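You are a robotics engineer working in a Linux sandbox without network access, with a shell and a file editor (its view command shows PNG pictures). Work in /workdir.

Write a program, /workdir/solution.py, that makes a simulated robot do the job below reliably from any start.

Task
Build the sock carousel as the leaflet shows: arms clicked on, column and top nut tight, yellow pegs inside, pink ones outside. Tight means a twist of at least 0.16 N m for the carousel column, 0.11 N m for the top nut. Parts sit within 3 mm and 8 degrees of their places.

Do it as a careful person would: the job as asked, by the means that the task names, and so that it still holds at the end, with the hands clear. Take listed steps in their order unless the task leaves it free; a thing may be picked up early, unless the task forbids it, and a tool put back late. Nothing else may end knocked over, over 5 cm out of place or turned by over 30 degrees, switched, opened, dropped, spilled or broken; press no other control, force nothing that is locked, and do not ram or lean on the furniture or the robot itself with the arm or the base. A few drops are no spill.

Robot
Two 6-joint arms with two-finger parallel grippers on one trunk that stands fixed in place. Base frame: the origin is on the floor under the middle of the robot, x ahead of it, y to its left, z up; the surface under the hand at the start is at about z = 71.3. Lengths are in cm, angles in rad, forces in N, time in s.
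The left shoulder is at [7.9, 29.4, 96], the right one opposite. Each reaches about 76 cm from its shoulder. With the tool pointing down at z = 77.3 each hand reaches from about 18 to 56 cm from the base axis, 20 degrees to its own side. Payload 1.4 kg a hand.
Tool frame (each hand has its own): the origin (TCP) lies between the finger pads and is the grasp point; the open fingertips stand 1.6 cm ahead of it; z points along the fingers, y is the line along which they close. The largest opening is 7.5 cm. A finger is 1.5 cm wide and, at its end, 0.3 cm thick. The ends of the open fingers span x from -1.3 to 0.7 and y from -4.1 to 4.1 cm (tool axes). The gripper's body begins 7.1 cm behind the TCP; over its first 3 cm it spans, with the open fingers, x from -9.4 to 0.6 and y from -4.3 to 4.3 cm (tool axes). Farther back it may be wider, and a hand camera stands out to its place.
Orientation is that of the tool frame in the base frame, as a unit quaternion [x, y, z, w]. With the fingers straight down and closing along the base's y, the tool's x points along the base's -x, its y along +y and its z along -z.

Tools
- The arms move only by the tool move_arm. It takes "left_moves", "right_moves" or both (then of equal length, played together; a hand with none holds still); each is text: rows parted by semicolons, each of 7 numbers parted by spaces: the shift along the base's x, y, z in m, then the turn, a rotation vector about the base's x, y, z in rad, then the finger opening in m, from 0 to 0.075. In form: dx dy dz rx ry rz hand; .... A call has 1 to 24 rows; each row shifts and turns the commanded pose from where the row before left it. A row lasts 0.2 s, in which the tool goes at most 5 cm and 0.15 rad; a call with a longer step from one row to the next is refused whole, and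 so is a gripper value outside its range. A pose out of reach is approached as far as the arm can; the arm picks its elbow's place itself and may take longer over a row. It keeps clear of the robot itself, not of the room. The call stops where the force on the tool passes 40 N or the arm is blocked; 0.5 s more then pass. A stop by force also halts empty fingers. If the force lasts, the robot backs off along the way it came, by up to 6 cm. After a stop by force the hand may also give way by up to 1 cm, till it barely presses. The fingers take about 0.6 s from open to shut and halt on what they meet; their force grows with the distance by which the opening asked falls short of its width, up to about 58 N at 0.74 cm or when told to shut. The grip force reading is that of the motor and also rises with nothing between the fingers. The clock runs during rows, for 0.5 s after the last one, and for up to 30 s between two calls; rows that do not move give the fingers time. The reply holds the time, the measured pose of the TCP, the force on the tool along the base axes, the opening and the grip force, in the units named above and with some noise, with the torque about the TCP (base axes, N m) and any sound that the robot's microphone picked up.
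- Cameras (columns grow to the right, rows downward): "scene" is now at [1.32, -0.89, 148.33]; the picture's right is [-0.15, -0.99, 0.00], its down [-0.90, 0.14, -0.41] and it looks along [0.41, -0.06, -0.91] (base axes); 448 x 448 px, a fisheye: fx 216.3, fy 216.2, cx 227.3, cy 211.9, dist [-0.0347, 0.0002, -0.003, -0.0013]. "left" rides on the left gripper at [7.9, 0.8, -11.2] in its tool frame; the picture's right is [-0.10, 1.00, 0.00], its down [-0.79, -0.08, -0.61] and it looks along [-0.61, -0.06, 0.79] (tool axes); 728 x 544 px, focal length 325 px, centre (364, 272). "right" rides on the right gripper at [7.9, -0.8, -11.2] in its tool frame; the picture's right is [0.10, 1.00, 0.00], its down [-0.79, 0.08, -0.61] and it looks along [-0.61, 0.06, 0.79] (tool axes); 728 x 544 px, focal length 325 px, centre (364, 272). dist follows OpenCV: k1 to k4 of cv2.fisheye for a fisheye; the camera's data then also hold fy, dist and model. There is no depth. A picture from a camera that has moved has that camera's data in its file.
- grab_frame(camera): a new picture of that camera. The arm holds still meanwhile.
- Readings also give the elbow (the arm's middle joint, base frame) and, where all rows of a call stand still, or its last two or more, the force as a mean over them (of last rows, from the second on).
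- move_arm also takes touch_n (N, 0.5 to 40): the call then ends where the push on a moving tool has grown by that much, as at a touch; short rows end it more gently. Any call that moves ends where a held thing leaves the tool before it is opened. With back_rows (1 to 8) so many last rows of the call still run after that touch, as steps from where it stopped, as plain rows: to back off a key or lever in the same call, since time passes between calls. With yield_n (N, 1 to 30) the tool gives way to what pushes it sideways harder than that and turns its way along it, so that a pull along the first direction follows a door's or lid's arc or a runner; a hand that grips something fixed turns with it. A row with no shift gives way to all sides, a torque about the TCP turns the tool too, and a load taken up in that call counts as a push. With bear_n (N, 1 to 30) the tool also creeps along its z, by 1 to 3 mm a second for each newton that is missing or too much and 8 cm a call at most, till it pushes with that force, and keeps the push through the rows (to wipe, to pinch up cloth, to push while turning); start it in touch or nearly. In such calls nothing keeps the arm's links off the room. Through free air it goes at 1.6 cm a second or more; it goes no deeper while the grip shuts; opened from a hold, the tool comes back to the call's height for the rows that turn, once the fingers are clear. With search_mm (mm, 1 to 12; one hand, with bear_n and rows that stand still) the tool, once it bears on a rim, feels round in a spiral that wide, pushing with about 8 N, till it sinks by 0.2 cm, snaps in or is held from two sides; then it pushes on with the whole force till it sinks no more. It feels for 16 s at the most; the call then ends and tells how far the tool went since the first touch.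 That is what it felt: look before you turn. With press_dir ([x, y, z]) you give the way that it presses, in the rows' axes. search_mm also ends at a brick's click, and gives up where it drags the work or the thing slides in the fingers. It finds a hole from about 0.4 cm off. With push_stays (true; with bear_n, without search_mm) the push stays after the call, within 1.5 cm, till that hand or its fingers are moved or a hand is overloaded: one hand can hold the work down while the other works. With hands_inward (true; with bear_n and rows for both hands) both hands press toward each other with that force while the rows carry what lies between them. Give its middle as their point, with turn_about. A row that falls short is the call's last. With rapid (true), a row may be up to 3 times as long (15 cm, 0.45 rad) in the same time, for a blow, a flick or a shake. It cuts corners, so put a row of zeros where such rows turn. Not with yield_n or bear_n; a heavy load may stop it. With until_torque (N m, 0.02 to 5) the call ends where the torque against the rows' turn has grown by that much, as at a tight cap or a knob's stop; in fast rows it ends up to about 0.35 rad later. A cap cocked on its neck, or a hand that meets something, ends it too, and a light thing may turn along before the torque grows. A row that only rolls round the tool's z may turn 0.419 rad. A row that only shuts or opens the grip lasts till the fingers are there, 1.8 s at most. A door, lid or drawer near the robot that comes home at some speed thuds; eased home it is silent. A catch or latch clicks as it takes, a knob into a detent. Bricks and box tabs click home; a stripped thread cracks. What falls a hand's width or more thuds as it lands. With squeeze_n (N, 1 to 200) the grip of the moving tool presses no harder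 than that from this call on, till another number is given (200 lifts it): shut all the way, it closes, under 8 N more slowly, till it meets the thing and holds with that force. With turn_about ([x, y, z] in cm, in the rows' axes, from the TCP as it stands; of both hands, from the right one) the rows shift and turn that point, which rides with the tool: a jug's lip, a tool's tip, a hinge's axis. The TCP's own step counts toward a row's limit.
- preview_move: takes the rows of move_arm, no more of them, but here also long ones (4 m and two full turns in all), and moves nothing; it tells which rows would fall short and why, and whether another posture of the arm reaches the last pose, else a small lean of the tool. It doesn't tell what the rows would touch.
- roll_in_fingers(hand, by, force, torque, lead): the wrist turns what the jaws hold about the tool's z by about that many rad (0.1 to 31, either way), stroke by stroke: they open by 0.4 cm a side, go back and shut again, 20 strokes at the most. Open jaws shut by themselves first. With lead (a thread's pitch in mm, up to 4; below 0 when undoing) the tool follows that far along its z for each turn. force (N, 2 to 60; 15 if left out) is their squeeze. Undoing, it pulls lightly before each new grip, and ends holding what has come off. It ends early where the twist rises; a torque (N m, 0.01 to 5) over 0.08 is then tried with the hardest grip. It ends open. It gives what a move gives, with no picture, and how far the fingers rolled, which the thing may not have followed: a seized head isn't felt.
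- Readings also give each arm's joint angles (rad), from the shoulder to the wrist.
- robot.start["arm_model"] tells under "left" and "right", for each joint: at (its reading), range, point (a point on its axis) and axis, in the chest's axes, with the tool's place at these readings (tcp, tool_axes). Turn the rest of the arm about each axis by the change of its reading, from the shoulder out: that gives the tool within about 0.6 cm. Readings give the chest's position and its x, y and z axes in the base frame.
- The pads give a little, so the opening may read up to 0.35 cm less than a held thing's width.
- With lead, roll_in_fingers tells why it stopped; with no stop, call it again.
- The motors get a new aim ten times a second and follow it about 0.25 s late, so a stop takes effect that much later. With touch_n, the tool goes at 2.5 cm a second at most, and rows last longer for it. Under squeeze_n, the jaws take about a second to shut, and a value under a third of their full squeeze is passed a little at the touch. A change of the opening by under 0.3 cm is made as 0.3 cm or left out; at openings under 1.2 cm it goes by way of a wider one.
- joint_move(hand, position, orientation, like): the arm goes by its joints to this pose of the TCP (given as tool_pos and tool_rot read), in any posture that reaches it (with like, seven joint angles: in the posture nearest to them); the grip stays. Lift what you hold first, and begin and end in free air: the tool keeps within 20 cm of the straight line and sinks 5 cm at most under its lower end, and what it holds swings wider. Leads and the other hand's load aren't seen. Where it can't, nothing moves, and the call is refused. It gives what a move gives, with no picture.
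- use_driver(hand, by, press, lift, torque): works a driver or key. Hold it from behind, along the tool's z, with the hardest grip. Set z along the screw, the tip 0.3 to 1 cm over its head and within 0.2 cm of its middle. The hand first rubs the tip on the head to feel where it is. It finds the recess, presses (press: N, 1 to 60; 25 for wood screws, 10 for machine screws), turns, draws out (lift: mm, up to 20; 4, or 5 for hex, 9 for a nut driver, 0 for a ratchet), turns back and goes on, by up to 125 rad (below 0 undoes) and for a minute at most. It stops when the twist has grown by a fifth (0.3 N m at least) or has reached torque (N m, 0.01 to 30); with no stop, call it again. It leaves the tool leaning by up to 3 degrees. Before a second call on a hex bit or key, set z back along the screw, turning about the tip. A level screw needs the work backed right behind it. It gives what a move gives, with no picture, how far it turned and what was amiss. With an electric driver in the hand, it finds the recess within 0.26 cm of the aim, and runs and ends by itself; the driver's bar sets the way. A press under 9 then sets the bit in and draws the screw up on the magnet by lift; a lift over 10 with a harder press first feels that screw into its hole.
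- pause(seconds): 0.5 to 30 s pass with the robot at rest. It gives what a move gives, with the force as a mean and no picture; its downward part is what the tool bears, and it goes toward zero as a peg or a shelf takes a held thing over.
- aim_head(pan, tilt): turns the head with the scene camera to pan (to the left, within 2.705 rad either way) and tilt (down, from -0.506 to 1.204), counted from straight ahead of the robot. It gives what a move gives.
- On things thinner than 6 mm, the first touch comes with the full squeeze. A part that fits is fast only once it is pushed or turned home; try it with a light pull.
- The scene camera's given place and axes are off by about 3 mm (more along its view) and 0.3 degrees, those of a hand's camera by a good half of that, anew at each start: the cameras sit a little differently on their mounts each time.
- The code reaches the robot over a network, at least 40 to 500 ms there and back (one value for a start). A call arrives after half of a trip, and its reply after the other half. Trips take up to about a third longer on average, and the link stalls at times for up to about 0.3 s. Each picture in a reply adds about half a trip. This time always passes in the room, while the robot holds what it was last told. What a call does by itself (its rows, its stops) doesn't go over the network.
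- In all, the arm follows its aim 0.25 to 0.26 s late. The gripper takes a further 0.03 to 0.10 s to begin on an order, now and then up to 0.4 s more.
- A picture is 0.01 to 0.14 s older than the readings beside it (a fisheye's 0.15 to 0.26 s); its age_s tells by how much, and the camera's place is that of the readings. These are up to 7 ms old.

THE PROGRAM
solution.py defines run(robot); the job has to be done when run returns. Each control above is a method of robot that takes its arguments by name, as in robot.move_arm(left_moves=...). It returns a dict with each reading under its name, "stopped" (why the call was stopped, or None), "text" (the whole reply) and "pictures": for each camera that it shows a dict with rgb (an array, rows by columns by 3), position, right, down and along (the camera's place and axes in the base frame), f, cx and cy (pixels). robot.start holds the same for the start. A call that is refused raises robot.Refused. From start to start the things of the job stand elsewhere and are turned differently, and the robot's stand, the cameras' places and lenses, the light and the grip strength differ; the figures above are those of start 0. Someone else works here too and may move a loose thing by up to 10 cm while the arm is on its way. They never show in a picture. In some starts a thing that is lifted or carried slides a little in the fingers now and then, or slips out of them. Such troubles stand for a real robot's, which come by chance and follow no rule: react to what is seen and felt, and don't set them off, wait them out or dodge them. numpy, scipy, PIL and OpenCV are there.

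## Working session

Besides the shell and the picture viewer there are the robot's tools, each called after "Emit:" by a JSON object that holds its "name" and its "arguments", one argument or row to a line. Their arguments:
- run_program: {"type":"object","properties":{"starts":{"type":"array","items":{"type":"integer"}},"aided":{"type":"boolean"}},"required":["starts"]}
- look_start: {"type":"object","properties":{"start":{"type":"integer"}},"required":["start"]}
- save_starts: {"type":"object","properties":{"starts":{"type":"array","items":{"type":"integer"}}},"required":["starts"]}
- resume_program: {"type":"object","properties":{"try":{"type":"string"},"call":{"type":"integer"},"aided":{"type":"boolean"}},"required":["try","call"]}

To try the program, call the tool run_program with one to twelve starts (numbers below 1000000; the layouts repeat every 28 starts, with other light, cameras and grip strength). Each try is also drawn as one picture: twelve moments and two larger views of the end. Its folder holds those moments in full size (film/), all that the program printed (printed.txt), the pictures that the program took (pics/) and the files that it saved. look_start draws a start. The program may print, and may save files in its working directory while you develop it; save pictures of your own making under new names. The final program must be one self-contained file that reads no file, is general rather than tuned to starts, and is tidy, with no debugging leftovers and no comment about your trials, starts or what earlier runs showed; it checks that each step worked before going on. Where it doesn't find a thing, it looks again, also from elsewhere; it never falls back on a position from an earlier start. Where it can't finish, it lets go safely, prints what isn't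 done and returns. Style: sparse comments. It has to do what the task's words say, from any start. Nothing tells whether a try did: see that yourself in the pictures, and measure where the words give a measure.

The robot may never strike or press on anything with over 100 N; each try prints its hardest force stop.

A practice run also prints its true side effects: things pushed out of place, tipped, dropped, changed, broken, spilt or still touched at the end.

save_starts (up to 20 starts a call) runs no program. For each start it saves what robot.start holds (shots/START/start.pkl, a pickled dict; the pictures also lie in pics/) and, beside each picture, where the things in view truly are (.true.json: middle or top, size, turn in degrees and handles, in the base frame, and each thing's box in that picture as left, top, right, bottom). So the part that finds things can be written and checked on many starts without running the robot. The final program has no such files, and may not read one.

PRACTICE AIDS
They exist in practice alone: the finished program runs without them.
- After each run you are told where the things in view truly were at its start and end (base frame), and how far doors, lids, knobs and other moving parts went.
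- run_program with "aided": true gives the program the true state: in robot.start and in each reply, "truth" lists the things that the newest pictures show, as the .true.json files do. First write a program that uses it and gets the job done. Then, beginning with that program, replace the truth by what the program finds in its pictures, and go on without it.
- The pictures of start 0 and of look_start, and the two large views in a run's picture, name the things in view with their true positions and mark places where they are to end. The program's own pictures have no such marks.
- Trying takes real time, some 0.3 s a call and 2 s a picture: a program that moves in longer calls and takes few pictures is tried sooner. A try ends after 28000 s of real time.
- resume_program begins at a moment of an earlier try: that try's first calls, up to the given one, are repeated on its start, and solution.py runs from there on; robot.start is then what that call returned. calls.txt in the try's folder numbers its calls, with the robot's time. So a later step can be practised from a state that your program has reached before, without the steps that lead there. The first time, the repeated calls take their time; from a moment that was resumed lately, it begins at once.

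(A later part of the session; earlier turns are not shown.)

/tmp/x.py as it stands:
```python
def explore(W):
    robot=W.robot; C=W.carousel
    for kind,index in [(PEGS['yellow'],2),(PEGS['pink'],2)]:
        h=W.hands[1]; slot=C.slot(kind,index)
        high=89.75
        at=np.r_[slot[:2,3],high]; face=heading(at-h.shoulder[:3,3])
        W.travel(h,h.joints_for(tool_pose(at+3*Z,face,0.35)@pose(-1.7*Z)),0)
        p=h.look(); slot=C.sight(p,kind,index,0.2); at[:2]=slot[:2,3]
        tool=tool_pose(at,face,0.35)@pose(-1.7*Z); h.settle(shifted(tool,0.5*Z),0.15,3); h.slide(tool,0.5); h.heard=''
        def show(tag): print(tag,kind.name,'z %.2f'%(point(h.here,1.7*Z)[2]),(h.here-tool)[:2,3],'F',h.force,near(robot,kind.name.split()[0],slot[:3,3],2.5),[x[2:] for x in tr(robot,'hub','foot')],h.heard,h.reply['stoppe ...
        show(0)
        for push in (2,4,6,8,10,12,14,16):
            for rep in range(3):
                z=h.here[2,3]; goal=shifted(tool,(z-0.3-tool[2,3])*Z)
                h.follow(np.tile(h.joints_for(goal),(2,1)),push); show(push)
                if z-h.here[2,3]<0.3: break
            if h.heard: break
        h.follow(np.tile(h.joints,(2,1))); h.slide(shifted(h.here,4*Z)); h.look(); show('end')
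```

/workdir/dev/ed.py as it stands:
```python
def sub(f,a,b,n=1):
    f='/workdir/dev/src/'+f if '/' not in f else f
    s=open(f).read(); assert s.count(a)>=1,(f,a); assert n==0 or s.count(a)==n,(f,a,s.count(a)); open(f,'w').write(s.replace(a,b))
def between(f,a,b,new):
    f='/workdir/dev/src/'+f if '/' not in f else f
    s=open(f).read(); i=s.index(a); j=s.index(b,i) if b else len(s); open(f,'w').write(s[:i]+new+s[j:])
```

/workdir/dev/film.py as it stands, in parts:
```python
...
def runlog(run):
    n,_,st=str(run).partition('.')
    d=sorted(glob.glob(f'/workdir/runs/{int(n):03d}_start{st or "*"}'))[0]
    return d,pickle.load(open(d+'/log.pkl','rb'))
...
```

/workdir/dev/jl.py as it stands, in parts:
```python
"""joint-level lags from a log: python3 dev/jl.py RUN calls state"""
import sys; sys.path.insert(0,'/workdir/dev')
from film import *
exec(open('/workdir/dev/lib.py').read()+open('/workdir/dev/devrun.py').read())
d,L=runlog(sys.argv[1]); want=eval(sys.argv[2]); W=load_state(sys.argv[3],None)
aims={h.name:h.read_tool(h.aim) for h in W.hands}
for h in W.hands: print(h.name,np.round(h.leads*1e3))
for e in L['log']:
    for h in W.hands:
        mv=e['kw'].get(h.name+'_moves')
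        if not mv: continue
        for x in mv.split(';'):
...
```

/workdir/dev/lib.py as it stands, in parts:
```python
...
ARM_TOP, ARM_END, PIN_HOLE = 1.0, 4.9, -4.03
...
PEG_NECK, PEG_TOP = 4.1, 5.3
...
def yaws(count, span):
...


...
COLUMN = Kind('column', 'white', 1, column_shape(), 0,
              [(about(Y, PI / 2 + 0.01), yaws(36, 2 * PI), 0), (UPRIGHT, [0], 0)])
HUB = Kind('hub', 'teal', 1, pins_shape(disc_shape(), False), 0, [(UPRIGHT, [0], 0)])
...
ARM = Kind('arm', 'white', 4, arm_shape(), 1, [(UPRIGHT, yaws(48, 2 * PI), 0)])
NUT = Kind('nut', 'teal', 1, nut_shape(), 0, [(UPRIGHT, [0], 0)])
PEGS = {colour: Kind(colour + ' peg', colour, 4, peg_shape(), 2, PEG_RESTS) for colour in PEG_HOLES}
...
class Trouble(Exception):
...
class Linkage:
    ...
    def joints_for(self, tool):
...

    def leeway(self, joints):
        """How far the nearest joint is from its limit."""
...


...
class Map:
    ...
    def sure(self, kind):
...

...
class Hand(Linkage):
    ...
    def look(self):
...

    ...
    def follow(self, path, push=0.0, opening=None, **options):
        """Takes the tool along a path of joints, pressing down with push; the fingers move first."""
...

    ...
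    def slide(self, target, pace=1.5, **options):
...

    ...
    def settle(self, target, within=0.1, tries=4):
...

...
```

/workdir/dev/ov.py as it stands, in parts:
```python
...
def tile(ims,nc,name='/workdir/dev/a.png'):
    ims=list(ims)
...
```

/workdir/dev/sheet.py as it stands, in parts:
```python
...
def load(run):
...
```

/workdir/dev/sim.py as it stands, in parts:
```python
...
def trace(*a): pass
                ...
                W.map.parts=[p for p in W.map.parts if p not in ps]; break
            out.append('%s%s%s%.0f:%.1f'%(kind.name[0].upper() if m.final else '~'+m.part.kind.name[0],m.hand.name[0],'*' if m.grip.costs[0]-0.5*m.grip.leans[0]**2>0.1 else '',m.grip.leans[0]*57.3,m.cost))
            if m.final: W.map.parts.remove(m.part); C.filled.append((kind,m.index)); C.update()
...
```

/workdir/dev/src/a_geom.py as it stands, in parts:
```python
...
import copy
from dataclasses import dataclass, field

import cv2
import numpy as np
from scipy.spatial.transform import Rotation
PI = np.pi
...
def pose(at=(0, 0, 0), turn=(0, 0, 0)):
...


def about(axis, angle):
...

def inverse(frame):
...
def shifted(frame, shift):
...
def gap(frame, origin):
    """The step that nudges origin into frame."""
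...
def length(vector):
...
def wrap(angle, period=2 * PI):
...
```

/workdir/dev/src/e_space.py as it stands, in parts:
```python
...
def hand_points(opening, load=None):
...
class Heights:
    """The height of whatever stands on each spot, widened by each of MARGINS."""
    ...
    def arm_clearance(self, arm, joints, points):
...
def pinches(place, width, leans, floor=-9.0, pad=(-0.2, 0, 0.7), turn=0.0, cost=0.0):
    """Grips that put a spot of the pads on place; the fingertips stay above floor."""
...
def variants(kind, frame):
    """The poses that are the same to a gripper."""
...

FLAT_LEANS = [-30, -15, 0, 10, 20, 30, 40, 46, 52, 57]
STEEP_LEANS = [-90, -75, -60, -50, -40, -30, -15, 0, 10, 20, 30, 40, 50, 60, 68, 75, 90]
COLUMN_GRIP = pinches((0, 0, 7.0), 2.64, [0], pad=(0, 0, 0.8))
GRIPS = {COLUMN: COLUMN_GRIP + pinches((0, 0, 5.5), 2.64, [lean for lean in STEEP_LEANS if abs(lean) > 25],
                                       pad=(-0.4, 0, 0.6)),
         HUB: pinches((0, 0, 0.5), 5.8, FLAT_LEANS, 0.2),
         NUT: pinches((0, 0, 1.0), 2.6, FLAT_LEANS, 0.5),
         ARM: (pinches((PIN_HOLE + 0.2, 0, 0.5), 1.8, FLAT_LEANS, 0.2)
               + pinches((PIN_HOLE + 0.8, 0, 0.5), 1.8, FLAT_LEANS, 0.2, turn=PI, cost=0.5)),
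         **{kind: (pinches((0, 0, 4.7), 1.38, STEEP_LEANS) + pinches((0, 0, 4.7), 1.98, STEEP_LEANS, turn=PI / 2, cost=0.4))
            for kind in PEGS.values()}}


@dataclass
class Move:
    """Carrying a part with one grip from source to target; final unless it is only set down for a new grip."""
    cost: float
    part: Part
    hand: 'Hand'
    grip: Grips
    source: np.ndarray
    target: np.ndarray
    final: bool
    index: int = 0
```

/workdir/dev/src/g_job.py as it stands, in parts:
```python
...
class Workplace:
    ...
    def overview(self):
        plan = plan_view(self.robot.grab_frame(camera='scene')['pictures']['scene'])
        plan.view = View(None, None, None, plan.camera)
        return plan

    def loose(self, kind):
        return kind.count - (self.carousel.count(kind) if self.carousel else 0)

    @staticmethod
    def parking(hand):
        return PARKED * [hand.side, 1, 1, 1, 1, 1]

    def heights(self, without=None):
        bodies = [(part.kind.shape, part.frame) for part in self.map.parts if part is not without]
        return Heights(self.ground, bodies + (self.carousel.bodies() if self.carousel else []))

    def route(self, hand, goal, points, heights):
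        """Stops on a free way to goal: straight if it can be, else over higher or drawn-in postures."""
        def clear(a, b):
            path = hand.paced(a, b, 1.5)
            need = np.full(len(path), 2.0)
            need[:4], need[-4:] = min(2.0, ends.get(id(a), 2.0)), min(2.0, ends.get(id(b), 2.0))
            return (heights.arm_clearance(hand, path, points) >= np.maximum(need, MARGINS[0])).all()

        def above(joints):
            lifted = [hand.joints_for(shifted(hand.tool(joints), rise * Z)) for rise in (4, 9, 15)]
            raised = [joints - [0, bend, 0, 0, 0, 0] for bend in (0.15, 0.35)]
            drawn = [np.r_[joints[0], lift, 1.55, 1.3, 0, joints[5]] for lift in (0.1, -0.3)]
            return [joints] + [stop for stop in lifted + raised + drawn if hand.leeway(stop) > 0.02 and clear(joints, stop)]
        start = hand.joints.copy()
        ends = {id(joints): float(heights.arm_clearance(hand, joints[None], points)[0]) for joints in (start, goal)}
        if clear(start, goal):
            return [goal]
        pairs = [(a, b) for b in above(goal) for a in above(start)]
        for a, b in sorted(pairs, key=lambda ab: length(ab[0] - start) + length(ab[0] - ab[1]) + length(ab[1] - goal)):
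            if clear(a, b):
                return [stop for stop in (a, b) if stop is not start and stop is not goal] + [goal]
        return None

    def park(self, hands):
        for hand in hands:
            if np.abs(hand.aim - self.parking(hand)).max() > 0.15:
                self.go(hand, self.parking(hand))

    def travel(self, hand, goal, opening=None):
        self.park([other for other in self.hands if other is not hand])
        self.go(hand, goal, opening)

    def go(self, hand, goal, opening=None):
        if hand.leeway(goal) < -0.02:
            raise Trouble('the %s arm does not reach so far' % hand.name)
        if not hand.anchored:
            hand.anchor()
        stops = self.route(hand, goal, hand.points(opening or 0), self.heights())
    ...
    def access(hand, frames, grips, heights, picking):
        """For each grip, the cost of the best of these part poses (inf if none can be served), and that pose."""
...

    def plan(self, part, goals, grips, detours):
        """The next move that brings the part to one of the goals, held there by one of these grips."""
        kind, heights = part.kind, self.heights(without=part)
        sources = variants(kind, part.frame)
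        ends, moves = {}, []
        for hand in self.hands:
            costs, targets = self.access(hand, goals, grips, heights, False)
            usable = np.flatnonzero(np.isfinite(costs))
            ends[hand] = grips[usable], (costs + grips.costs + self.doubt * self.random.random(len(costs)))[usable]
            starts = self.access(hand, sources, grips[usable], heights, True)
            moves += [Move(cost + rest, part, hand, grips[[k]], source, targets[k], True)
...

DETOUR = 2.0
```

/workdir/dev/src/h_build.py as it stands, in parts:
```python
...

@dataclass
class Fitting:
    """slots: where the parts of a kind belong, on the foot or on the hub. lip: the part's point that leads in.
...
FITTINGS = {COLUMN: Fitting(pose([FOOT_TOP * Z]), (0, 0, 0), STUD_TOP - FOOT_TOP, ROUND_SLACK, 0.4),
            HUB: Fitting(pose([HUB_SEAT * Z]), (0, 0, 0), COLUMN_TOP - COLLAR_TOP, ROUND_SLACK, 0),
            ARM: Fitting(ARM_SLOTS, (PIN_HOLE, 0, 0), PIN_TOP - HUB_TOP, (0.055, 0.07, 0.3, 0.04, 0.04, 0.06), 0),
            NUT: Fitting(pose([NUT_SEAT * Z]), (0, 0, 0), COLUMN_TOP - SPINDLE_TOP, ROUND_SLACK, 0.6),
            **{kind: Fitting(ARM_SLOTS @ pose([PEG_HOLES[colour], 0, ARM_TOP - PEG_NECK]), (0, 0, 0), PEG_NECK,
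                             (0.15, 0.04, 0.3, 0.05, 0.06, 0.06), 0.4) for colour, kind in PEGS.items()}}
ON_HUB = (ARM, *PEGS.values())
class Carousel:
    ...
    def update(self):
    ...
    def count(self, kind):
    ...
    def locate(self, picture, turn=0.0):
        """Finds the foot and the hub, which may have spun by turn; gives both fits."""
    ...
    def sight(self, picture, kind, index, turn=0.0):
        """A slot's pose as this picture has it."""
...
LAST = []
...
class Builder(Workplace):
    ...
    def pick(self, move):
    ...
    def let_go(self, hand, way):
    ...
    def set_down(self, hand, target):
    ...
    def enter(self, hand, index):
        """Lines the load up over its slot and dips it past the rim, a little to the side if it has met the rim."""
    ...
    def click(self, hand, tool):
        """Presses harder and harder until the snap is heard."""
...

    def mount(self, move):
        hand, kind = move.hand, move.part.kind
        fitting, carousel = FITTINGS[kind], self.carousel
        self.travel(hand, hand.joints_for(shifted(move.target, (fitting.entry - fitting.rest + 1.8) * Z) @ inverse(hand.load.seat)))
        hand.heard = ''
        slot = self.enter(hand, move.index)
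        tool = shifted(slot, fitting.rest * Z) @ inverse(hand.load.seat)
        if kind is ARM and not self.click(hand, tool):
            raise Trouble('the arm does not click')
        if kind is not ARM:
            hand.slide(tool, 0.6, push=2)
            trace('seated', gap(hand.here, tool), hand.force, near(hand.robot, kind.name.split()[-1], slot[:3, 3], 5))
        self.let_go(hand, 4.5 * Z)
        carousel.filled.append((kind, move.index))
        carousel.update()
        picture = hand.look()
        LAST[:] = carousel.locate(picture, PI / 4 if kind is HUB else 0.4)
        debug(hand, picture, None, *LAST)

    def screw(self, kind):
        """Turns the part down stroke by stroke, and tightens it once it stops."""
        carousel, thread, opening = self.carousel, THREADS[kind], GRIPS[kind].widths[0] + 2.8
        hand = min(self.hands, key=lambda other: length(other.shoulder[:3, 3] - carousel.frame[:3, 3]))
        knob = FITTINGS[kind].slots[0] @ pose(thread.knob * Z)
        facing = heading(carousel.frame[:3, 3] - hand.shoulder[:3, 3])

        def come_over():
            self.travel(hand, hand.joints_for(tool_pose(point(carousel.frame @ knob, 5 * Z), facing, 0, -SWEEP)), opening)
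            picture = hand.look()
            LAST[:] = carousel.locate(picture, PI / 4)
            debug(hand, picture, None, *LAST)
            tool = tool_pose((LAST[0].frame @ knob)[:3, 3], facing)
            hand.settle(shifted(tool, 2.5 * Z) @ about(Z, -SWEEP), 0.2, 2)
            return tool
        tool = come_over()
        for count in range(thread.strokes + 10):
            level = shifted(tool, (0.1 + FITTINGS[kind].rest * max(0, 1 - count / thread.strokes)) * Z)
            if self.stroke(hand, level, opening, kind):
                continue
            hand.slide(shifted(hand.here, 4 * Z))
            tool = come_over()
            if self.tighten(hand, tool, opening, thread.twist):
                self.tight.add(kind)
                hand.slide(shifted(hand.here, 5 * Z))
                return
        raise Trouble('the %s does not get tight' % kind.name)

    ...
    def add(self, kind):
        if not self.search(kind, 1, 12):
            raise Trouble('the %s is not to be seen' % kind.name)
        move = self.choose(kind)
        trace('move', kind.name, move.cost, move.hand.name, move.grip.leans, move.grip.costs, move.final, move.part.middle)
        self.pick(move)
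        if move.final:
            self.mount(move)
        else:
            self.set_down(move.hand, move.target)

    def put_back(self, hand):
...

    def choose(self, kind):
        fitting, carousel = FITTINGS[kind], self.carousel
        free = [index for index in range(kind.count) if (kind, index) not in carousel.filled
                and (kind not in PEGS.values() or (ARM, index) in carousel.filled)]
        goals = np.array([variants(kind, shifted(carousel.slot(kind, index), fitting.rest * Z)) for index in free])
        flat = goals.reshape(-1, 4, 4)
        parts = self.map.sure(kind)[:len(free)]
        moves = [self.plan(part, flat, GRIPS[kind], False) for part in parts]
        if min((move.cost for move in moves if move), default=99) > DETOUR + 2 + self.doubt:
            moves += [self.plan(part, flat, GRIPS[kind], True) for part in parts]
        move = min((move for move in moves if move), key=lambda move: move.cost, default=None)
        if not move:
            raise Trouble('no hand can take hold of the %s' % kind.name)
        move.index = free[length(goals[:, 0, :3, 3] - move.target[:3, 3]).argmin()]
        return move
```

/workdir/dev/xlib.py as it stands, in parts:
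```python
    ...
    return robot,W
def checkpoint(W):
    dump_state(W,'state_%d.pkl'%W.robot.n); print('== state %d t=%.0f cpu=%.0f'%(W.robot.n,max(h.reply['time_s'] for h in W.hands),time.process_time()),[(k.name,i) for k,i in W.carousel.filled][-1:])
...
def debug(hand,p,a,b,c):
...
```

Emit:
{"name": "resume_program", "arguments": {
  "try": "033_start1",
  "call": 686,
  "aided": true
}}

```text
start 1: the program ran to its end; ended at 1101 s after 39 calls; force stops 0; side effects: none; picture: runs/036_start1/film.png
truly, at the start (base frame, cm): weighted carousel foot middle [37.8, 6.1, 75.8], turned -91.0 degrees; carousel hub middle [48.3, -24.1, 75.1], turned -125.0 degrees; carousel arm middle [23.7, -17.2, 74.5], turned -106.0 degrees; carousel arm middle [30.4, -15.8, 74.5], turned -90.0 degrees; carousel arm middle [36.0, -13.1, 74.5], turned -89.0 degrees; carousel arm middle [46.2, -9.7, 74.5], turned -100.0 degrees; yellow sock peg middle [44.6, -32.5, 76.6], turned 139.0 degrees; yellow sock peg middle [20.9, -27.7, 76.6], turned 162.0 degrees; yellow sock peg middle [41.3, -15.9, 76.6], turned 88.0 degrees; yellow sock peg middle [38.8, -22.3, 76.6], turned 23.0 degrees; pink sock peg middle [32.1, -8.1, 76.6], turned 170.0 degrees; pink sock peg middle [41.5, -10.3, 76.6], turned 174.0 degrees; pink sock peg middle [47.9, -37.4, 76.6], turned -103.0 degrees; carousel column middle [26.3, -3.3, 75.6], turned -171.0 degrees; top nut middle [63.9, -34.8, 75.0], turned -179.0 degrees; peg block middle [32.5, -29.5, 75.2], turned -90.0 degrees
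truly, at the end (base frame, cm): weighted carousel foot middle [37.8, 6.3, 75.8], turned -101.0 degrees; carousel hub middle [37.8, 6.2, 85.8], turned -136.0 degrees; carousel arm middle [42.1, 2.0, 86.3], turned -45.0 degrees; carousel arm middle [33.6, 2.1, 86.3], turned -136.0 degrees; carousel arm middle [36.0, -13.1, 74.5], turned -89.0 degrees; carousel arm middle [46.2, -9.7, 74.5], turned -100.0 degrees; yellow sock peg middle [41.8, 1.9, 88.8], turned -46.0 degrees; yellow sock peg middle [33.5, 2.1, 85.4], turned 44.0 degrees; pink sock peg middle [30.9, -0.5, 85.3], turned -136.0 degrees; pink sock peg middle [41.5, -10.3, 76.6], turned 174.0 degrees; carousel column middle [37.8, 6.3, 82.1], turned 77.0 degrees; top nut middle [37.8, 6.3, 88.0], turned -153.0 degrees; crank grip middle [43.5, 24.5, 75.7], turned 90.0 degrees; peg block middle [32.5, -29.5, 75.2], turned -90.0 degrees; crank arm middle [36.5, 28.3, 75.4], turned -90.0 degrees; carousel leaflet middle [64.5, -4.4, 87.3], turned -88.0 degrees
.19 -0.21] F [-0.9  0.3  8.1] [([33.5, 2.1, 86.0], 43.0, 10, 83.2)] [(3, 84.6), (0, 74.0)]  None
8 yellow peg z 88.22 [-0.15 -0.15] F [1.6 3.3 8.9] [([33.5, 2.2, 85.6], 43.0, 10, 82.8)] [(3, 84.6), (0, 74.0)]  None
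8 yellow peg z 87.97 [-0.02 -0.05] F [ 0.6  2.5 10.4] [([33.5, 2.2, 85.3], 43.0, 4, 82.6)] [(3, 84.6), (0, 74.0)]  None
10 yellow peg z 87.86 [-0.03 -0.08] F [ 0.3  1.8 13.4] [([33.5, 2.2, 85.3], 43.0, 4, 82.5)] [(4, 84.6), (0, 74.0)]  None
12 yellow peg z 87.83 [-0.05 -0.16] F [-1.   1.7 14.1] [([33.5, 2.1, 85.3], 43.0, 4, 82.5)] [(4, 84.6), (0, 74.0)]  None
14 yellow peg z 87.67 [-0.07 -0.19] F [-1.3  0.7 21.8] [([33.5, 2.1, 85.2], 43.0, 4, 82.5)] [(4, 84.5), (0, 74.0)]  None
16 yellow peg z 87.48 [-0.19 -0.28] F [-1.4 -0.4 23.7] [([33.5, 2.1, 85.2], 43.0, 5, 82.5)] [(4, 84.5), (0, 74.0)]  None
end yellow peg z 91.82 [0.15 0.05] F [-0.9  0.8 -2.7] [([33.5, 2.1, 85.4], 43.0, 3, 82.7)] [(3, 84.6), (0, 74.0)]  None
0 pink peg z 89.97 [0.2  0.18] F [3.5 2.7 0.4] [([30.9, -0.5, 86.9], -135.0, 2, 84.2)] [(3, 84.6), (0, 74.0)]  None
2 pink peg z 89.66 [0.05 0.01] F [3.2 2.4 1.3] [([30.9, -0.5, 86.8], -135.0, 2, 84.1)] [(3, 84.6), (0, 74.0)]  None
2 pink peg z 89.61 [ 0.06 -0.  ] F [1.  1.7 3.5] [([30.9, -0.5, 86.8], -135.0, 2, 84.1)] [(3, 84.6), (0, 74.0)]  None
4 pink peg z 89.46 [-0.01 -0.04] F [-0.5  0.   5.1] [([30.9, -0.5, 86.7], -135.0, 2, 84.0)] [(3, 84.6), (0, 74.0)]  None
6 pink peg z 88.69 [-0.21 -0.32] F [-1.  -3.   8.7] [([30.8, -0.5, 86.1], -136.0, 11, 83.2)] [(4, 84.6), (0, 74.0)]  None
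6 pink peg z 88.33 [-0.17 -0.26] F [2.2 0.5 8.7] [([30.9, -0.4, 85.6], -136.0, 11, 82.8)] [(4, 84.6), (0, 74.0)]  None
6 pink peg z 88.00 [-0.13 -0.22] F [-0.1 -0.7  8. ] [([30.9, -0.4, 85.4], -136.0, 11, 82.5)] [(4, 84.6), (0, 74.0)]  None
8 pink peg z 87.75 [-0.08 -0.14] F [0.3 0.8 9.5] [([30.9, -0.4, 85.1], -136.0, 6, 82.3)] [(4, 84.6), (0, 74.0)]  None
10 pink peg z 87.52 [-0.05 -0.14] F [-0.4 -0.9 15.6] [([30.9, -0.5, 84.9], -136.0, 5, 82.2)] [(4, 84.5), (0, 74.0)]  None
12 pink peg z 87.39 [-0.08 -0.16] F [-0.5 -1.4 20.1] [([30.9, -0.5, 84.8], -136.0, 5, 82.1)] [(4, 84.5), (0, 74.0)]  None
14 pink peg z 87.22 [-0.18 -0.22] F [-0.1 -0.9 23.7] [([30.9, -0.5, 84.8], -136.0, 5, 82.1)] [(5, 84.5), (0, 74.0)]  None
16 pink peg z 87.03 [-0.22 -0.35] F [-0.3 -2.8 24.5] [([30.9, -0.5, 84.8], -136.0, 5, 82.0)] [(5, 84.5), (0, 74.0)]  None
end pink peg z 91.38 [0.26 0.22] F [ 0.6  0.4 -1.6] [([30.9, -0.5, 85.3], -136.0, 3, 82.6)] [(3, 84.6), (0, 74.0)]  None
```

```bash
cd /workdir; python3 -W ignore dev/jl.py 33 "range(637,683)" runs/032_start1/state_530.pkl | tail -42; python3 -W ignore dev/jl.py 34 "[]" runs/033_start1/state_686.pkl | tail -2
```

```text
 [  8.  18.  14.  10.  13.  12.]]
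right [[-12. -23. -17. -19. -16. -12.]
 [  8.  20.  16.   8.  10.  17.]]
637 [-426.  199. 2426.  517.  -23. -787.] lead [-27. -40.   8.   8. -18. -12.]
638 [-424.   84. 2358.  700.  -23. -785.] lead [-24. -49.  -3.  25. -18. -14.]
639 [ 873.  627. 1148. 1346.  -53.   89.] lead [ -2. -18.  16.   4.   0.  39.]
641 [ 824.  623. 1215. 1272.  -33.  105.] lead [ -2. -61.  39. -21.  13.  22.]
642 [ 848.  623. 1227. 1262.  -68.  108.] lead [  6. -61.  43. -25.   2.  26.]
643 [ 848.  623. 1227. 1262.  -35.  120.] lead [  6. -47.  25. -19.  15.  25.]
644 [ 848.  623. 1225. 1262.  -37.  133.] lead [  6. -47.  27. -19.  17.  27.]
645 [ 848.  623. 1225. 1262.  -37.  134.] lead [  6. -46.  25. -19.  17.  25.]
646 [ 848.  623. 1223. 1264.  -37.  134.] lead [  6. -46.  27. -21.  17.  25.]
648 [ 848.  623. 1222. 1264.  -37.  159.] lead [  6. -48.  26. -21.  17.  25.]
649 [ 848.  623. 1222. 1299.  -35.  159.] lead [  6. -48.  25. -15.  15.  25.]
650 [ 848.  623. 1213. 1274.  -37.  161.] lead [  6. -48.  34. -27.  17.  25.]
651 [ 848.  623. 1187. 1272.  -35.  134.] lead [  6. -38.  26. -19.  15.   8.]
653 [ 848.  623. 1216. 1264.  -51.  106.] lead [  6. -59.  43. -24.  -2.  12.]
654 [ 848.  623. 1216. 1262.  -44.  119.] lead [  6. -59.  43. -22.  16.  26.]
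655 [ 846.  623. 1213. 1290.  -46.  126.] lead [  8. -46.  29. -19.  18.  28.]
656 [ 848.  623. 1210. 1283.  -46.  127.] lead [  6. -43.  28. -30.  17.  25.]
657 [ 848.  625. 1178. 1283.  -46.  127.] lead [  6. -40.  37. -22.  17.  25.]
658 [ 848.  625. 1180. 1285.  -46.  117.] lead [  6. -39.  49. -24.  17.  11.]
660 [ 848.  621. 1220. 1264.  -53.  124.] lead [  6. -64.  49. -29.   1.  23.]
661 [ 848.  616. 1225. 1258.  -46.  119.] lead [  6. -59.  44. -23.  16.   9.]
662 [ 848.  618. 1225. 1276.  -44.  119.] lead [  6. -46.  25. -18.  14.   9.]
663 [ 848.  618. 1199. 1274.  -46.  124.] lead [  6. -39.  31. -16.  16.  26.]
664 [ 848.  618. 1199. 1279.  -46.  115.] lead [  6. -39.  45. -21.  16.  12.]
665 [ 848.  618. 1199. 1279.  -46.  119.] lead [  6. -38.  41. -21.  16.  27.]
666 [ 848.  651. 1192. 1283.  -46.  120.] lead [  6.   2.  37. -25.  16.  26.]
667 [ 848.  663. 1136. 1321.  -46.  119.] lead [  6. -21.  34. -15.  16.  27.]
669 [ 848.  625. 1206. 1272.  -46.  115.] lead [  6. -62.  52. -29.  16.  10.]
670 [ 848.  625. 1208. 1272.  -46.  115.] lead [  6. -62.  50. -29.  16.  10.]
671 [ 848.  627. 1206. 1292.  -46.  115.] lead [  6. -41.  27. -20.  16.  10.]
672 [ 848.  625. 1173. 1290.  -46.  112.] lead [  6. -37.  38. -18.  16.  10.]
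673 [ 848.  627. 1183. 1292.  -46.  112.] lead [  6. -39.  42. -20.  16.  10.]
674 [ 848.  627. 1183. 1292.  -46.  112.] lead [  6. -39.  41. -20.  16.  10.]
676 [ 848.  625. 1183. 1295.  -46.  115.] lead [  6. -37.  36. -23.  16.  28.]
677 [ 848.  595. 1260. 1223.  -46.  117.] lead [  6. -59.  44. -24.  16.  26.]
678 [ 848.  595. 1260. 1234.  -46.  117.] lead [  6. -48.  26. -11.  16.  26.]
679 [ 848.  595. 1260. 1236.  -46.  115.] lead [  6. -48.  26. -14.  16.   7.]
681 [ 848.  623. 1258. 1239.  -46.  113.] lead [  6. -10.  28. -17.  16.   9.]
682 [ 852.  613. 1347. 1138.  -44.  106.] lead [  9. -38.  79. -82.  25.   8.]
right [[-13. -46.   8. -27.  -7.   3.]
 [ 13.  -8.  30.  -7.  22.  33.]]
```

```bash
cd /workdir; python3 -W ignore dev/jl.py 33 "list(range(530,545))+list(range(593,640))" runs/032_start1/state_530.pkl | tail -52 | awk 'NR%2==0' | cut -c1-100; cat > dev/notes.py <<'EOF'
import sys; sys.path.insert(0,'/workdir/dev')
from film import *
d,L=runlog(sys.argv[1])
for e in L['log']:
    if 'r' not in e: print(e['n'],'REFUSED',e['refused'][:200]); continue
    x=[l for l in e['r']['text'].split('\n') if l and not l.startswith(('left','right','time','chest','head'))]
    if x and e['kind']!='grab_frame': print(e['n'],e['kind'],' | '.join(x)[:260])
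EOF
python3 dev/notes.py 33
```

```text
532 [ 234.  344. 1958.  705.  -68. -176.] lead [ -5. -13.  33. -39.  -7.  -2.]
535 [ 222.  433. 2011.  552.  -53. -157.] lead [-12. -48.  26. -17.   5.  15.]
537 [ 230.  490. 2011.  492.  -56. -155.] lead [  0. -25.  43. -38.  11.  20.]
539 [ 222.  476. 2014.  478.  -58. -157.] lead [-11. -47.  36. -23.  -7.  17.]
541 [ 222.  401. 1925.  620.  -58. -157.] lead [-11. -57.  13.   6.  -7.  17.]
544 [ 850.  604. 1243. 1096.  -18.  183.] lead [  5. -31.  49. -30.  18.  28.]
594 [ 848.  628. 1241. 1114.  -14.  229.] lead [  6.  -8.  29. -29.  17.  10.]
596 [ 852.  588. 1379.  970.  -14.  211.] lead [ 12. -28.  72. -68.  29.   3.]
598 [ 852.  586. 1157. 1155.   -9.  208.] lead [ 10. -47.  41. -16.  20.   9.]
602 [  468.   627.  1655.   845.   -12. -1033.] lead [-11. -16.  33. -19. -20.  16.]
604 [  466.   675.  1681.   775.   -25. -1014.] lead [-17. -11.  42. -28. -28.  -5.]
606 [  468.   674.  1689.   768.   -25. -1016.] lead [-16. -41.  30. -17. -23.   2.]
608 [ 616.  824.  838. 1421.  -93. 1511.] lead [ 14.   9. -38.  35.  10.  37.]
611 [ 632.  808.  902. 1379.   -9. 1531.] lead [  9. -33.   2.   9.  27.  29.]
613 [ 593.  803.  913. 1339.  -56. 1426.] lead [  4. -35.   8.  11.  16.  12.]
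616 [ 632.  908.  705. 1510.  -14. 1532.] lead [  9.   9. -16.  26.  26.  29.]
618 [ 632.  925.  691. 1525.  -14. 1449.] lead [ 9.  1.  5.  7. 26. 31.]
620 [ 630.  908.  709. 1511.  -16. 1480.] lead [ 11. -33. -13.  21.  28.  30.]
623 [ 634.  845.  885. 1377.   -9. 1524.] lead [ 21.   5.  58. -58.  55.  44.]
625 [ 634.  862.  792. 1450.   -9. 1522.] lead [12.  3. -2. 25. 29. 32.]
628 [-414.   31. 2330.  785.  -12. -785.] lead [-19. -51.  20. -15. -15. -33.]
631 [-426.  133. 2403.  637.  -12. -763.] lead [-25. -46.  15.  10. -14. -11.]
633 [-426.  209. 2442.  511.  -16. -780.] lead [-30. -19.  18. -10. -25. -19.]
635 [-428.  199. 2450.  510.  -19. -787.] lead [-25. -40.   6.  15. -20. -12.]
637 [-426.  199. 2426.  517.  -23. -787.] lead [-27. -40.   8.   8. -18. -12.]
639 [ 873.  627. 1148. 1346.  -53.   89.] lead [ -2. -18.  16.   4.   0.  39.]
```

```bash
cd /workdir; cat > /tmp/e5.py <<'EOF'
import sys; sys.path.insert(0,'/workdir/dev')
from ed import *
sub('g_job.py',"""                self.go(hand, self.parking(hand))
""","""                self.go(hand, self.parking(hand))
            hand.anchored = False
""")
# ---- grips
between('e_space.py',"FLAT_LEANS = ","@dataclass\nclass Move",'''FLAT_LEANS = [-30, -15, 0, 10, 20, 30, 40, 46, 52, 57]
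STEEP_LEANS = [-90, -75, -60, -50, -40, -30, -15, 0, 10, 20, 30, 40, 50, 60, 68, 75, 90]
TIPS = (-0.1, 0, 1.2)
PEG_GRIPS = (pinches((0, 0, 4.8), 1.38, STEEP_LEANS[5:], PEG_NECK + 0.25)
             + pinches((0, 0, 4.8), 1.98, STEEP_LEANS[5:], PEG_NECK + 0.25, turn=PI / 2, cost=0.4))
GRIPS = {COLUMN: (pinches((0, 0, 7.0), 2.64, [0], pad=(0, 0, 0.8))
                  + pinches((0, 0, 5.5), 2.64, [lean for lean in STEEP_LEANS if abs(lean) > 25], pad=(-0.4, 0, 0.6))),
         HUB: pinches((0, 0, 0.5), 5.8, FLAT_LEANS, 0.2),
         NUT: pinches((0, 0, 1.0), 2.85, FLAT_LEANS, 0.5),
         ARM: (pinches((PIN_HOLE + 0.2, 0, 0.5), 1.8, FLAT_LEANS, 0.2)
               + pinches((PIN_HOLE + 0.8, 0, 0.5), 1.8, FLAT_LEANS, 0.2, turn=PI, cost=0.9)),
         **dict.fromkeys(PEGS.values(), PEG_GRIPS)}
# further grips that only serve to move a part about on the table
SPARE_GRIPS = {COLUMN: pinches((0, 0, 2.5), 2.64, STEEP_LEANS[:5] + STEEP_LEANS[-6:], pad=TIPS, cost=0.5),
               HUB: pinches((0, 0, 0.6), 5.8, FLAT_LEANS[-4:], 0.2, TIPS, cost=0.5),
               NUT: pinches((0, 0, 1.3), 2.85, FLAT_LEANS[-4:], 0.5, TIPS, cost=0.5),
               ARM: sum((pinches((x, 0, 0.5), 1.8, FLAT_LEANS[1::2], 0.2, turn=turn) for x in (-1.5, 1, 3.8) for turn in (0, PI)),
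                        pinches((4.3, 0, 0.5), 1.8, FLAT_LEANS[-4:], 0.2, TIPS, PI, 0.5)),
               **dict.fromkeys(PEGS.values(), pinches((0, 0, 4.7), 1.38, STEEP_LEANS[:5])
                               + pinches((0, 0, 4.7), 1.98, STEEP_LEANS[:5], turn=PI / 2))}
POKES = pinches((0, 0, 0), 0.0, [0, 10, 20, 30, 40], pad=(-0.1, 0, 1.65))
STRADDLES = sum((pinches((2, 0, 0.2), 2.4, [-15, 0, 15, 30, 45], turn=turn) for turn in (0, PI)), POKES[[]])


''')
sub('e_space.py',"""    final: bool
    index: int = 0
""","""    index: int = None
    spin: float = 0.0
""")
sub('e_space.py',"final unless it is only set down for a new grip.","index is its slot, unless it is only set down again.")
between('g_job.py',"    def plan(","DETOUR = 2.0",'''    def direct(self, part, ends):
        """The moves that take a part straight to one of the ends, which are moves without a source."""
        heights, sources = self.heights(without=part), variants(part.kind, part.frame)
        for hand in self.hands:
            own = [end for end in ends if end.hand is hand]
            if own:
                grips = sum((end.grip for end in own[1:]), own[0].grip)
                for end, cost, source in zip(own, *self.access(hand, sources, grips, heights, True)):
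                    if np.isfinite(cost):
                        yield replace(end, cost=end.cost + cost, part=part, source=source)

    def holds_on(self, part, heights):
        """For each hand, the best grips that it can take on a part where it lies, with their costs and sources."""
        grips = GRIPS[part.kind] + SPARE_GRIPS[part.kind]
        for hand in self.hands:
            costs, sources = self.access(hand, variants(part.kind, part.frame), grips, heights, True)
            order = np.argsort(costs + grips.costs)[:min(8, np.isfinite(costs).sum())]
            if len(order):
                yield hand, grips[order], (costs + grips.costs)[order], sources[order]

    def detours(self, part, onward):
        """Moves that set a part down elsewhere; onward gives the cost of going on from a pose."""
        kind, heights = part.kind, self.heights(without=part)
        holds = list(self.holds_on(part, heights))
        stages = list(self.stages(kind, part.middle, heights)) if holds else []
        moves = []
        for index in self.random.permutation(len(stages))[:150]:
            options = []
            for hand, grips, costs, sources in holds:
                down, targets = self.access(hand, variants(kind, stages[index]), grips, heights, False)
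                k = np.argmin(costs + down)
                options.append(Move(DETOUR + costs[k] + down[k], part, hand, grips[[k]], sources[k], targets[k]))
            move = min(options, key=lambda option: option.cost)
            if np.isfinite(move.cost):
                moves.append(replace(move, cost=move.cost + onward(move.target)))
            if sum(move.cost < FAR for move in moves) >= 10:
                break
        return moves

    def clearings(self, part):
        """Moves that take a neighbour out of the way of a part that cannot be gripped."""
        near = [other for other in self.map.parts if other is not part and other.kind in GRIPS
                and length(other.middle - part.middle) < 16]
        near.sort(key=lambda other: length(other.middle - part.middle))
        for blockers in [[other] for other in near] + [near[:count] for count in range(2, len(near) + 1)]:
            if list(self.holds_on(part, self.heights(part, *blockers))):
                for other in blockers:
                    moves = self.detours(other, lambda frame: FAR * (length(frame[:3, 3] - part.middle) < 15))
                    if moves:
                        return moves
        return []


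''')
sub('g_job.py',"DETOUR = 2.0","DETOUR, SPIN, FAR = 2.0, 1.2, 30.0")
sub('g_job.py',"""    def heights(self, without=None):
        bodies = [(part.kind.shape, part.frame) for part in self.map.parts if part is not without]""","""    def heights(self, *without):
        bodies = [(part.kind.shape, part.frame) for part in self.map.parts if part not in without]""")
sub('g_job.py',"self.heights(without=part)","self.heights(part)",2)
sub('a_geom.py',"import dataclass, field","import dataclass, field, replace")
sub('h_build.py',"(0.15, 0.04, 0.3, 0.05, 0.06, 0.06), 0.4)","(0.15, 0.04, 0.3, 0.05, 0.06, 0.06), 0)")
between('h_build.py',"    def choose(",None,'''    def endings(self, kind, spins):
        """For each hand and grip, the best way to hold a part at a free slot, with the hub spun by one of spins."""
        carousel, grips, best = self.carousel, GRIPS[kind], {}
        free = [index for index in range(kind.count) if (kind, index) not in carousel.filled]
        spun = carousel.spun
        for angle in spins:
            carousel.spun = about(Z, angle) @ spun
            heights = self.heights()
            goals = np.array([variants(kind, shifted(carousel.slot(kind, index), FITTINGS[kind].rest * Z)) for index in free])
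            for hand in self.hands:
                costs, targets = self.access(hand, goals.reshape(-1, 4, 4), grips, heights, False)
                costs += grips.costs + (SPIN + 0.2 * abs(angle)) * bool(angle) + self.doubt * self.random.random(len(costs))
                for k in np.flatnonzero(np.isfinite(costs)):
                    index = free[length(goals[:, 0, :3, 3] - targets[k][:3, 3]).argmin()]
                    if (hand, k) not in best or costs[k] < best[hand, k].cost:
                        best[hand, k] = Move(costs[k], None, hand, grips[[k]], None, targets[k], index, angle)
        carousel.spun = spun
        return list(best.values())

    def choose(self, kind, may_spin=True):
        """The next move toward fitting a part of this kind: straight, else by a new grip, else by clearing room."""
        may_spin = may_spin and kind in ON_HUB and self.carousel.count(ARM)
        ends = self.endings(kind, wrap(yaws(12, 2 * PI)) if may_spin else [0.0])
        if not ends:
            raise Trouble('no hand can put the %s in its place' % kind.name)
        parts = self.map.sure(kind)[:self.loose(kind)]
        moves = [move for part in parts for move in self.direct(part, ends)]
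        if min((move.cost for move in moves), default=FAR) > DETOUR + 2.5 + self.doubt:
            for part in parts:
                others = [other for other in self.map.parts if other is not part]

                def onward(frame):
                    kept, self.map.parts = self.map.parts, others
                    cost = min((move.cost for move in self.direct(replace(part, frame=frame), ends)), default=FAR)
                    self.map.parts = kept
                    return cost
                moves += self.detours(part, onward)
        for part in parts:
            moves = moves or self.clearings(part)
        if not moves:
            raise Trouble('no hand can take hold of the %s' % kind.name)
        return min(moves, key=lambda move: move.cost)

    def turn_hub(self, angle):
        """Leads an arm round between the open fingers, by as much of angle as a hand can."""
        carousel, heights, options = self.carousel, self.heights(), []
        surroundings = Heights(self.ground)
        turns = carousel.frame @ about(Z, np.linspace(0, angle, 13)) @ inverse(carousel.frame)
        for hand, (kind, index) in product(self.hands, carousel.filled):
            if kind is ARM:
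                frame = carousel.slot(ARM, index)
                for cost, grip in zip(self.access(hand, frame[None], STRADDLES, heights, False)[0] + STRADDLES.costs, STRADDLES.frames):
                    joints = hand.joints_for(shifted(turns[:, None] @ frame @ grip, np.outer([0, 4], Z)))
                    steps = np.cumprod(surroundings.arm_clearance(hand, joints, hand_points(3.5)).min(1) >= 1).sum()
                    options.append((cost - 0.5 * steps, steps, hand, index, grip))
        cost, steps, hand, index, grip = min(options, key=lambda option: option[0])
        if not np.isfinite(cost) or steps < 3:
            raise Trouble('no hand can turn the hub')
        self.travel(hand, hand.joints_for(shifted(carousel.slot(ARM, index) @ grip, 4 * Z)), 3.5)
        tool = self.aim_at(hand, ARM, index, 0.2) @ grip
        hand.settle(shifted(tool, 2.5 * Z), 0.3, 2)
        hand.slide(tool)
        angle *= (steps - 1) / 12
        arc = carousel.frame @ about(Z, np.linspace(0, angle, int(abs(angle) / 0.1) + 2)) @ inverse(carousel.frame) @ tool
        joints = hand.joints_for(arc)
        hand.follow(joints[np.cumprod(hand.leeway(joints) > -0.02) > 0])
        carousel.spun = about(Z, angle) @ carousel.spun
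        hand.slide(shifted(hand.here, 4 * Z))
        self.aim_at(hand, ARM, index, 0.4)

    def aim_at(self, hand, kind, index, turn):
        picture = hand.look()
        slot = self.carousel.sight(picture, kind, index, turn)
        debug(hand, picture, None, *LAST)
        return slot
''')
sub('a_geom.py',"import cv2\n","import cv2\n")
sub('a_geom.py',"field, replace\n","field, replace\nfrom itertools import product\n")
sub('h_build.py',"""        trace('move', kind.name, move.cost, move.hand.name, move.grip.leans, move.grip.costs, move.final, move.part.middle)
        self.pick(move)
        if move.final:
            self.mount(move)
        else:
            self.set_down(move.hand, move.target)
""","""        for again in (True, True, False):
            if move.spin:
                trace('spin', move.spin)
                self.turn_hub(move.spin)
                move = self.choose(kind, again)
        trace('move', move.part.kind.name, move.cost, move.hand.name, move.grip.leans, move.grip.costs, move.index, move.part.middle)
        self.pick(move)
        if move.index is None:
            self.set_down(move.hand, move.target)
        else:
            self.mount(move)
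""")
between('h_build.py',"    def mount(","    def screw(",'''    @staticmethod
    def press(hand, tool):
        """Pushes a peg down through its tight hole, no harder than it needs."""
        push = 6
        for _ in range(14):
            before = (hand.here - tool)[2, 3]
            hand.slide(shifted(tool, max(before - 1.2, -0.4) * Z), 0.5, push=push)
            after = (hand.here - tool)[2, 3]
            trace('press', push, after, hand.force)
            if before - after < 0.35:
                if after < -0.025 * push or push > 22:
                    break
                push += 3
        hand.follow(np.tile(hand.joints_for(shifted(tool, (max(after, 0) + 0.1) * Z)), (2, 1)))

    def mount(self, move):
        hand, kind = move.hand, move.part.kind
        fitting, carousel = FITTINGS[kind], self.carousel
        self.travel(hand, hand.joints_for(shifted(move.target, (fitting.entry - fitting.rest + 1.8) * Z) @ inverse(hand.load.seat)))
        hand.heard = ''
        slot = self.enter(hand, move.index)
        tool = shifted(slot, fitting.rest * Z) @ inverse(hand.load.seat)
        if kind is ARM:
            if not self.click(hand, tool):
                raise Trouble('the arm does not click')
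        elif kind in PEGS.values():
            self.press(hand, tool)
        else:
            hand.slide(tool, 0.6, push=2)
        trace('seated', gap(hand.here, tool), hand.force, near(hand.robot, kind.name.split()[-1], slot[:3, 3], 3))
        self.let_go(hand, 4.5 * Z)
        carousel.filled.append((kind, move.index))
        carousel.update()
        picture = hand.look()
        LAST[:] = carousel.locate(picture, PI / 4 if kind is HUB else 0.4)
        debug(hand, picture, None, *LAST)

''')
sub('/workdir/dev/sim.py',"m.final","(m.index is not None)",0)
sub('/workdir/dev/sim.py',"            out.append(","            if m.spin: out.append('s%.0f'%(m.spin*57.3)); C.spun=about(Z,m.spin)@C.spun\n            out.append(")
EOF
python3 /tmp/e5.py; : > /tmp/x.py; sed -i 's/^def checkpoint(W):/def checkpoint(W,loud=True):/' dev/xlib.py; dev/go "" "" "W.attempt(W.look_round); checkpoint(W)"; export OMP_NUM_THREADS=1; timeout 500 python3 -W ignore dev/sim.py "[1,17]"
```

```text
1 16s ~cr*-90:5.7 Cr-50:1.3 Hr20:0.6 Ar*10:2.3 Al40:2.6 s60 Ar*30:3.9 ~ar10:6.3 Al*20:2.3 Nr30:0.7 Yr20:1.4 Yr10:1.5 Yr40:1.6 s60 Yr-15:3.1 Pr20:1.4 Pr-30:1.8 Pl*0:2.9 
17 15s ~cr90:5.6 Cr68:1.5 Hr20:0.7 Ar*10:2.4 Ar-30:3.4 Nr10:0.7 Yr10:1.3 Yr10:1.5 Yr20:1.6 Pr20:1.2 Pr30:1.4 Pr30:1.5 Pr-30:1.9 
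     BAD [('arm', 'no hand can take hol', [(array([ 19.7, -22.3]), 15)]), ('yellow peg', 'no hand can take hol', [(array([21.1, -2.5]), 31)])]
```

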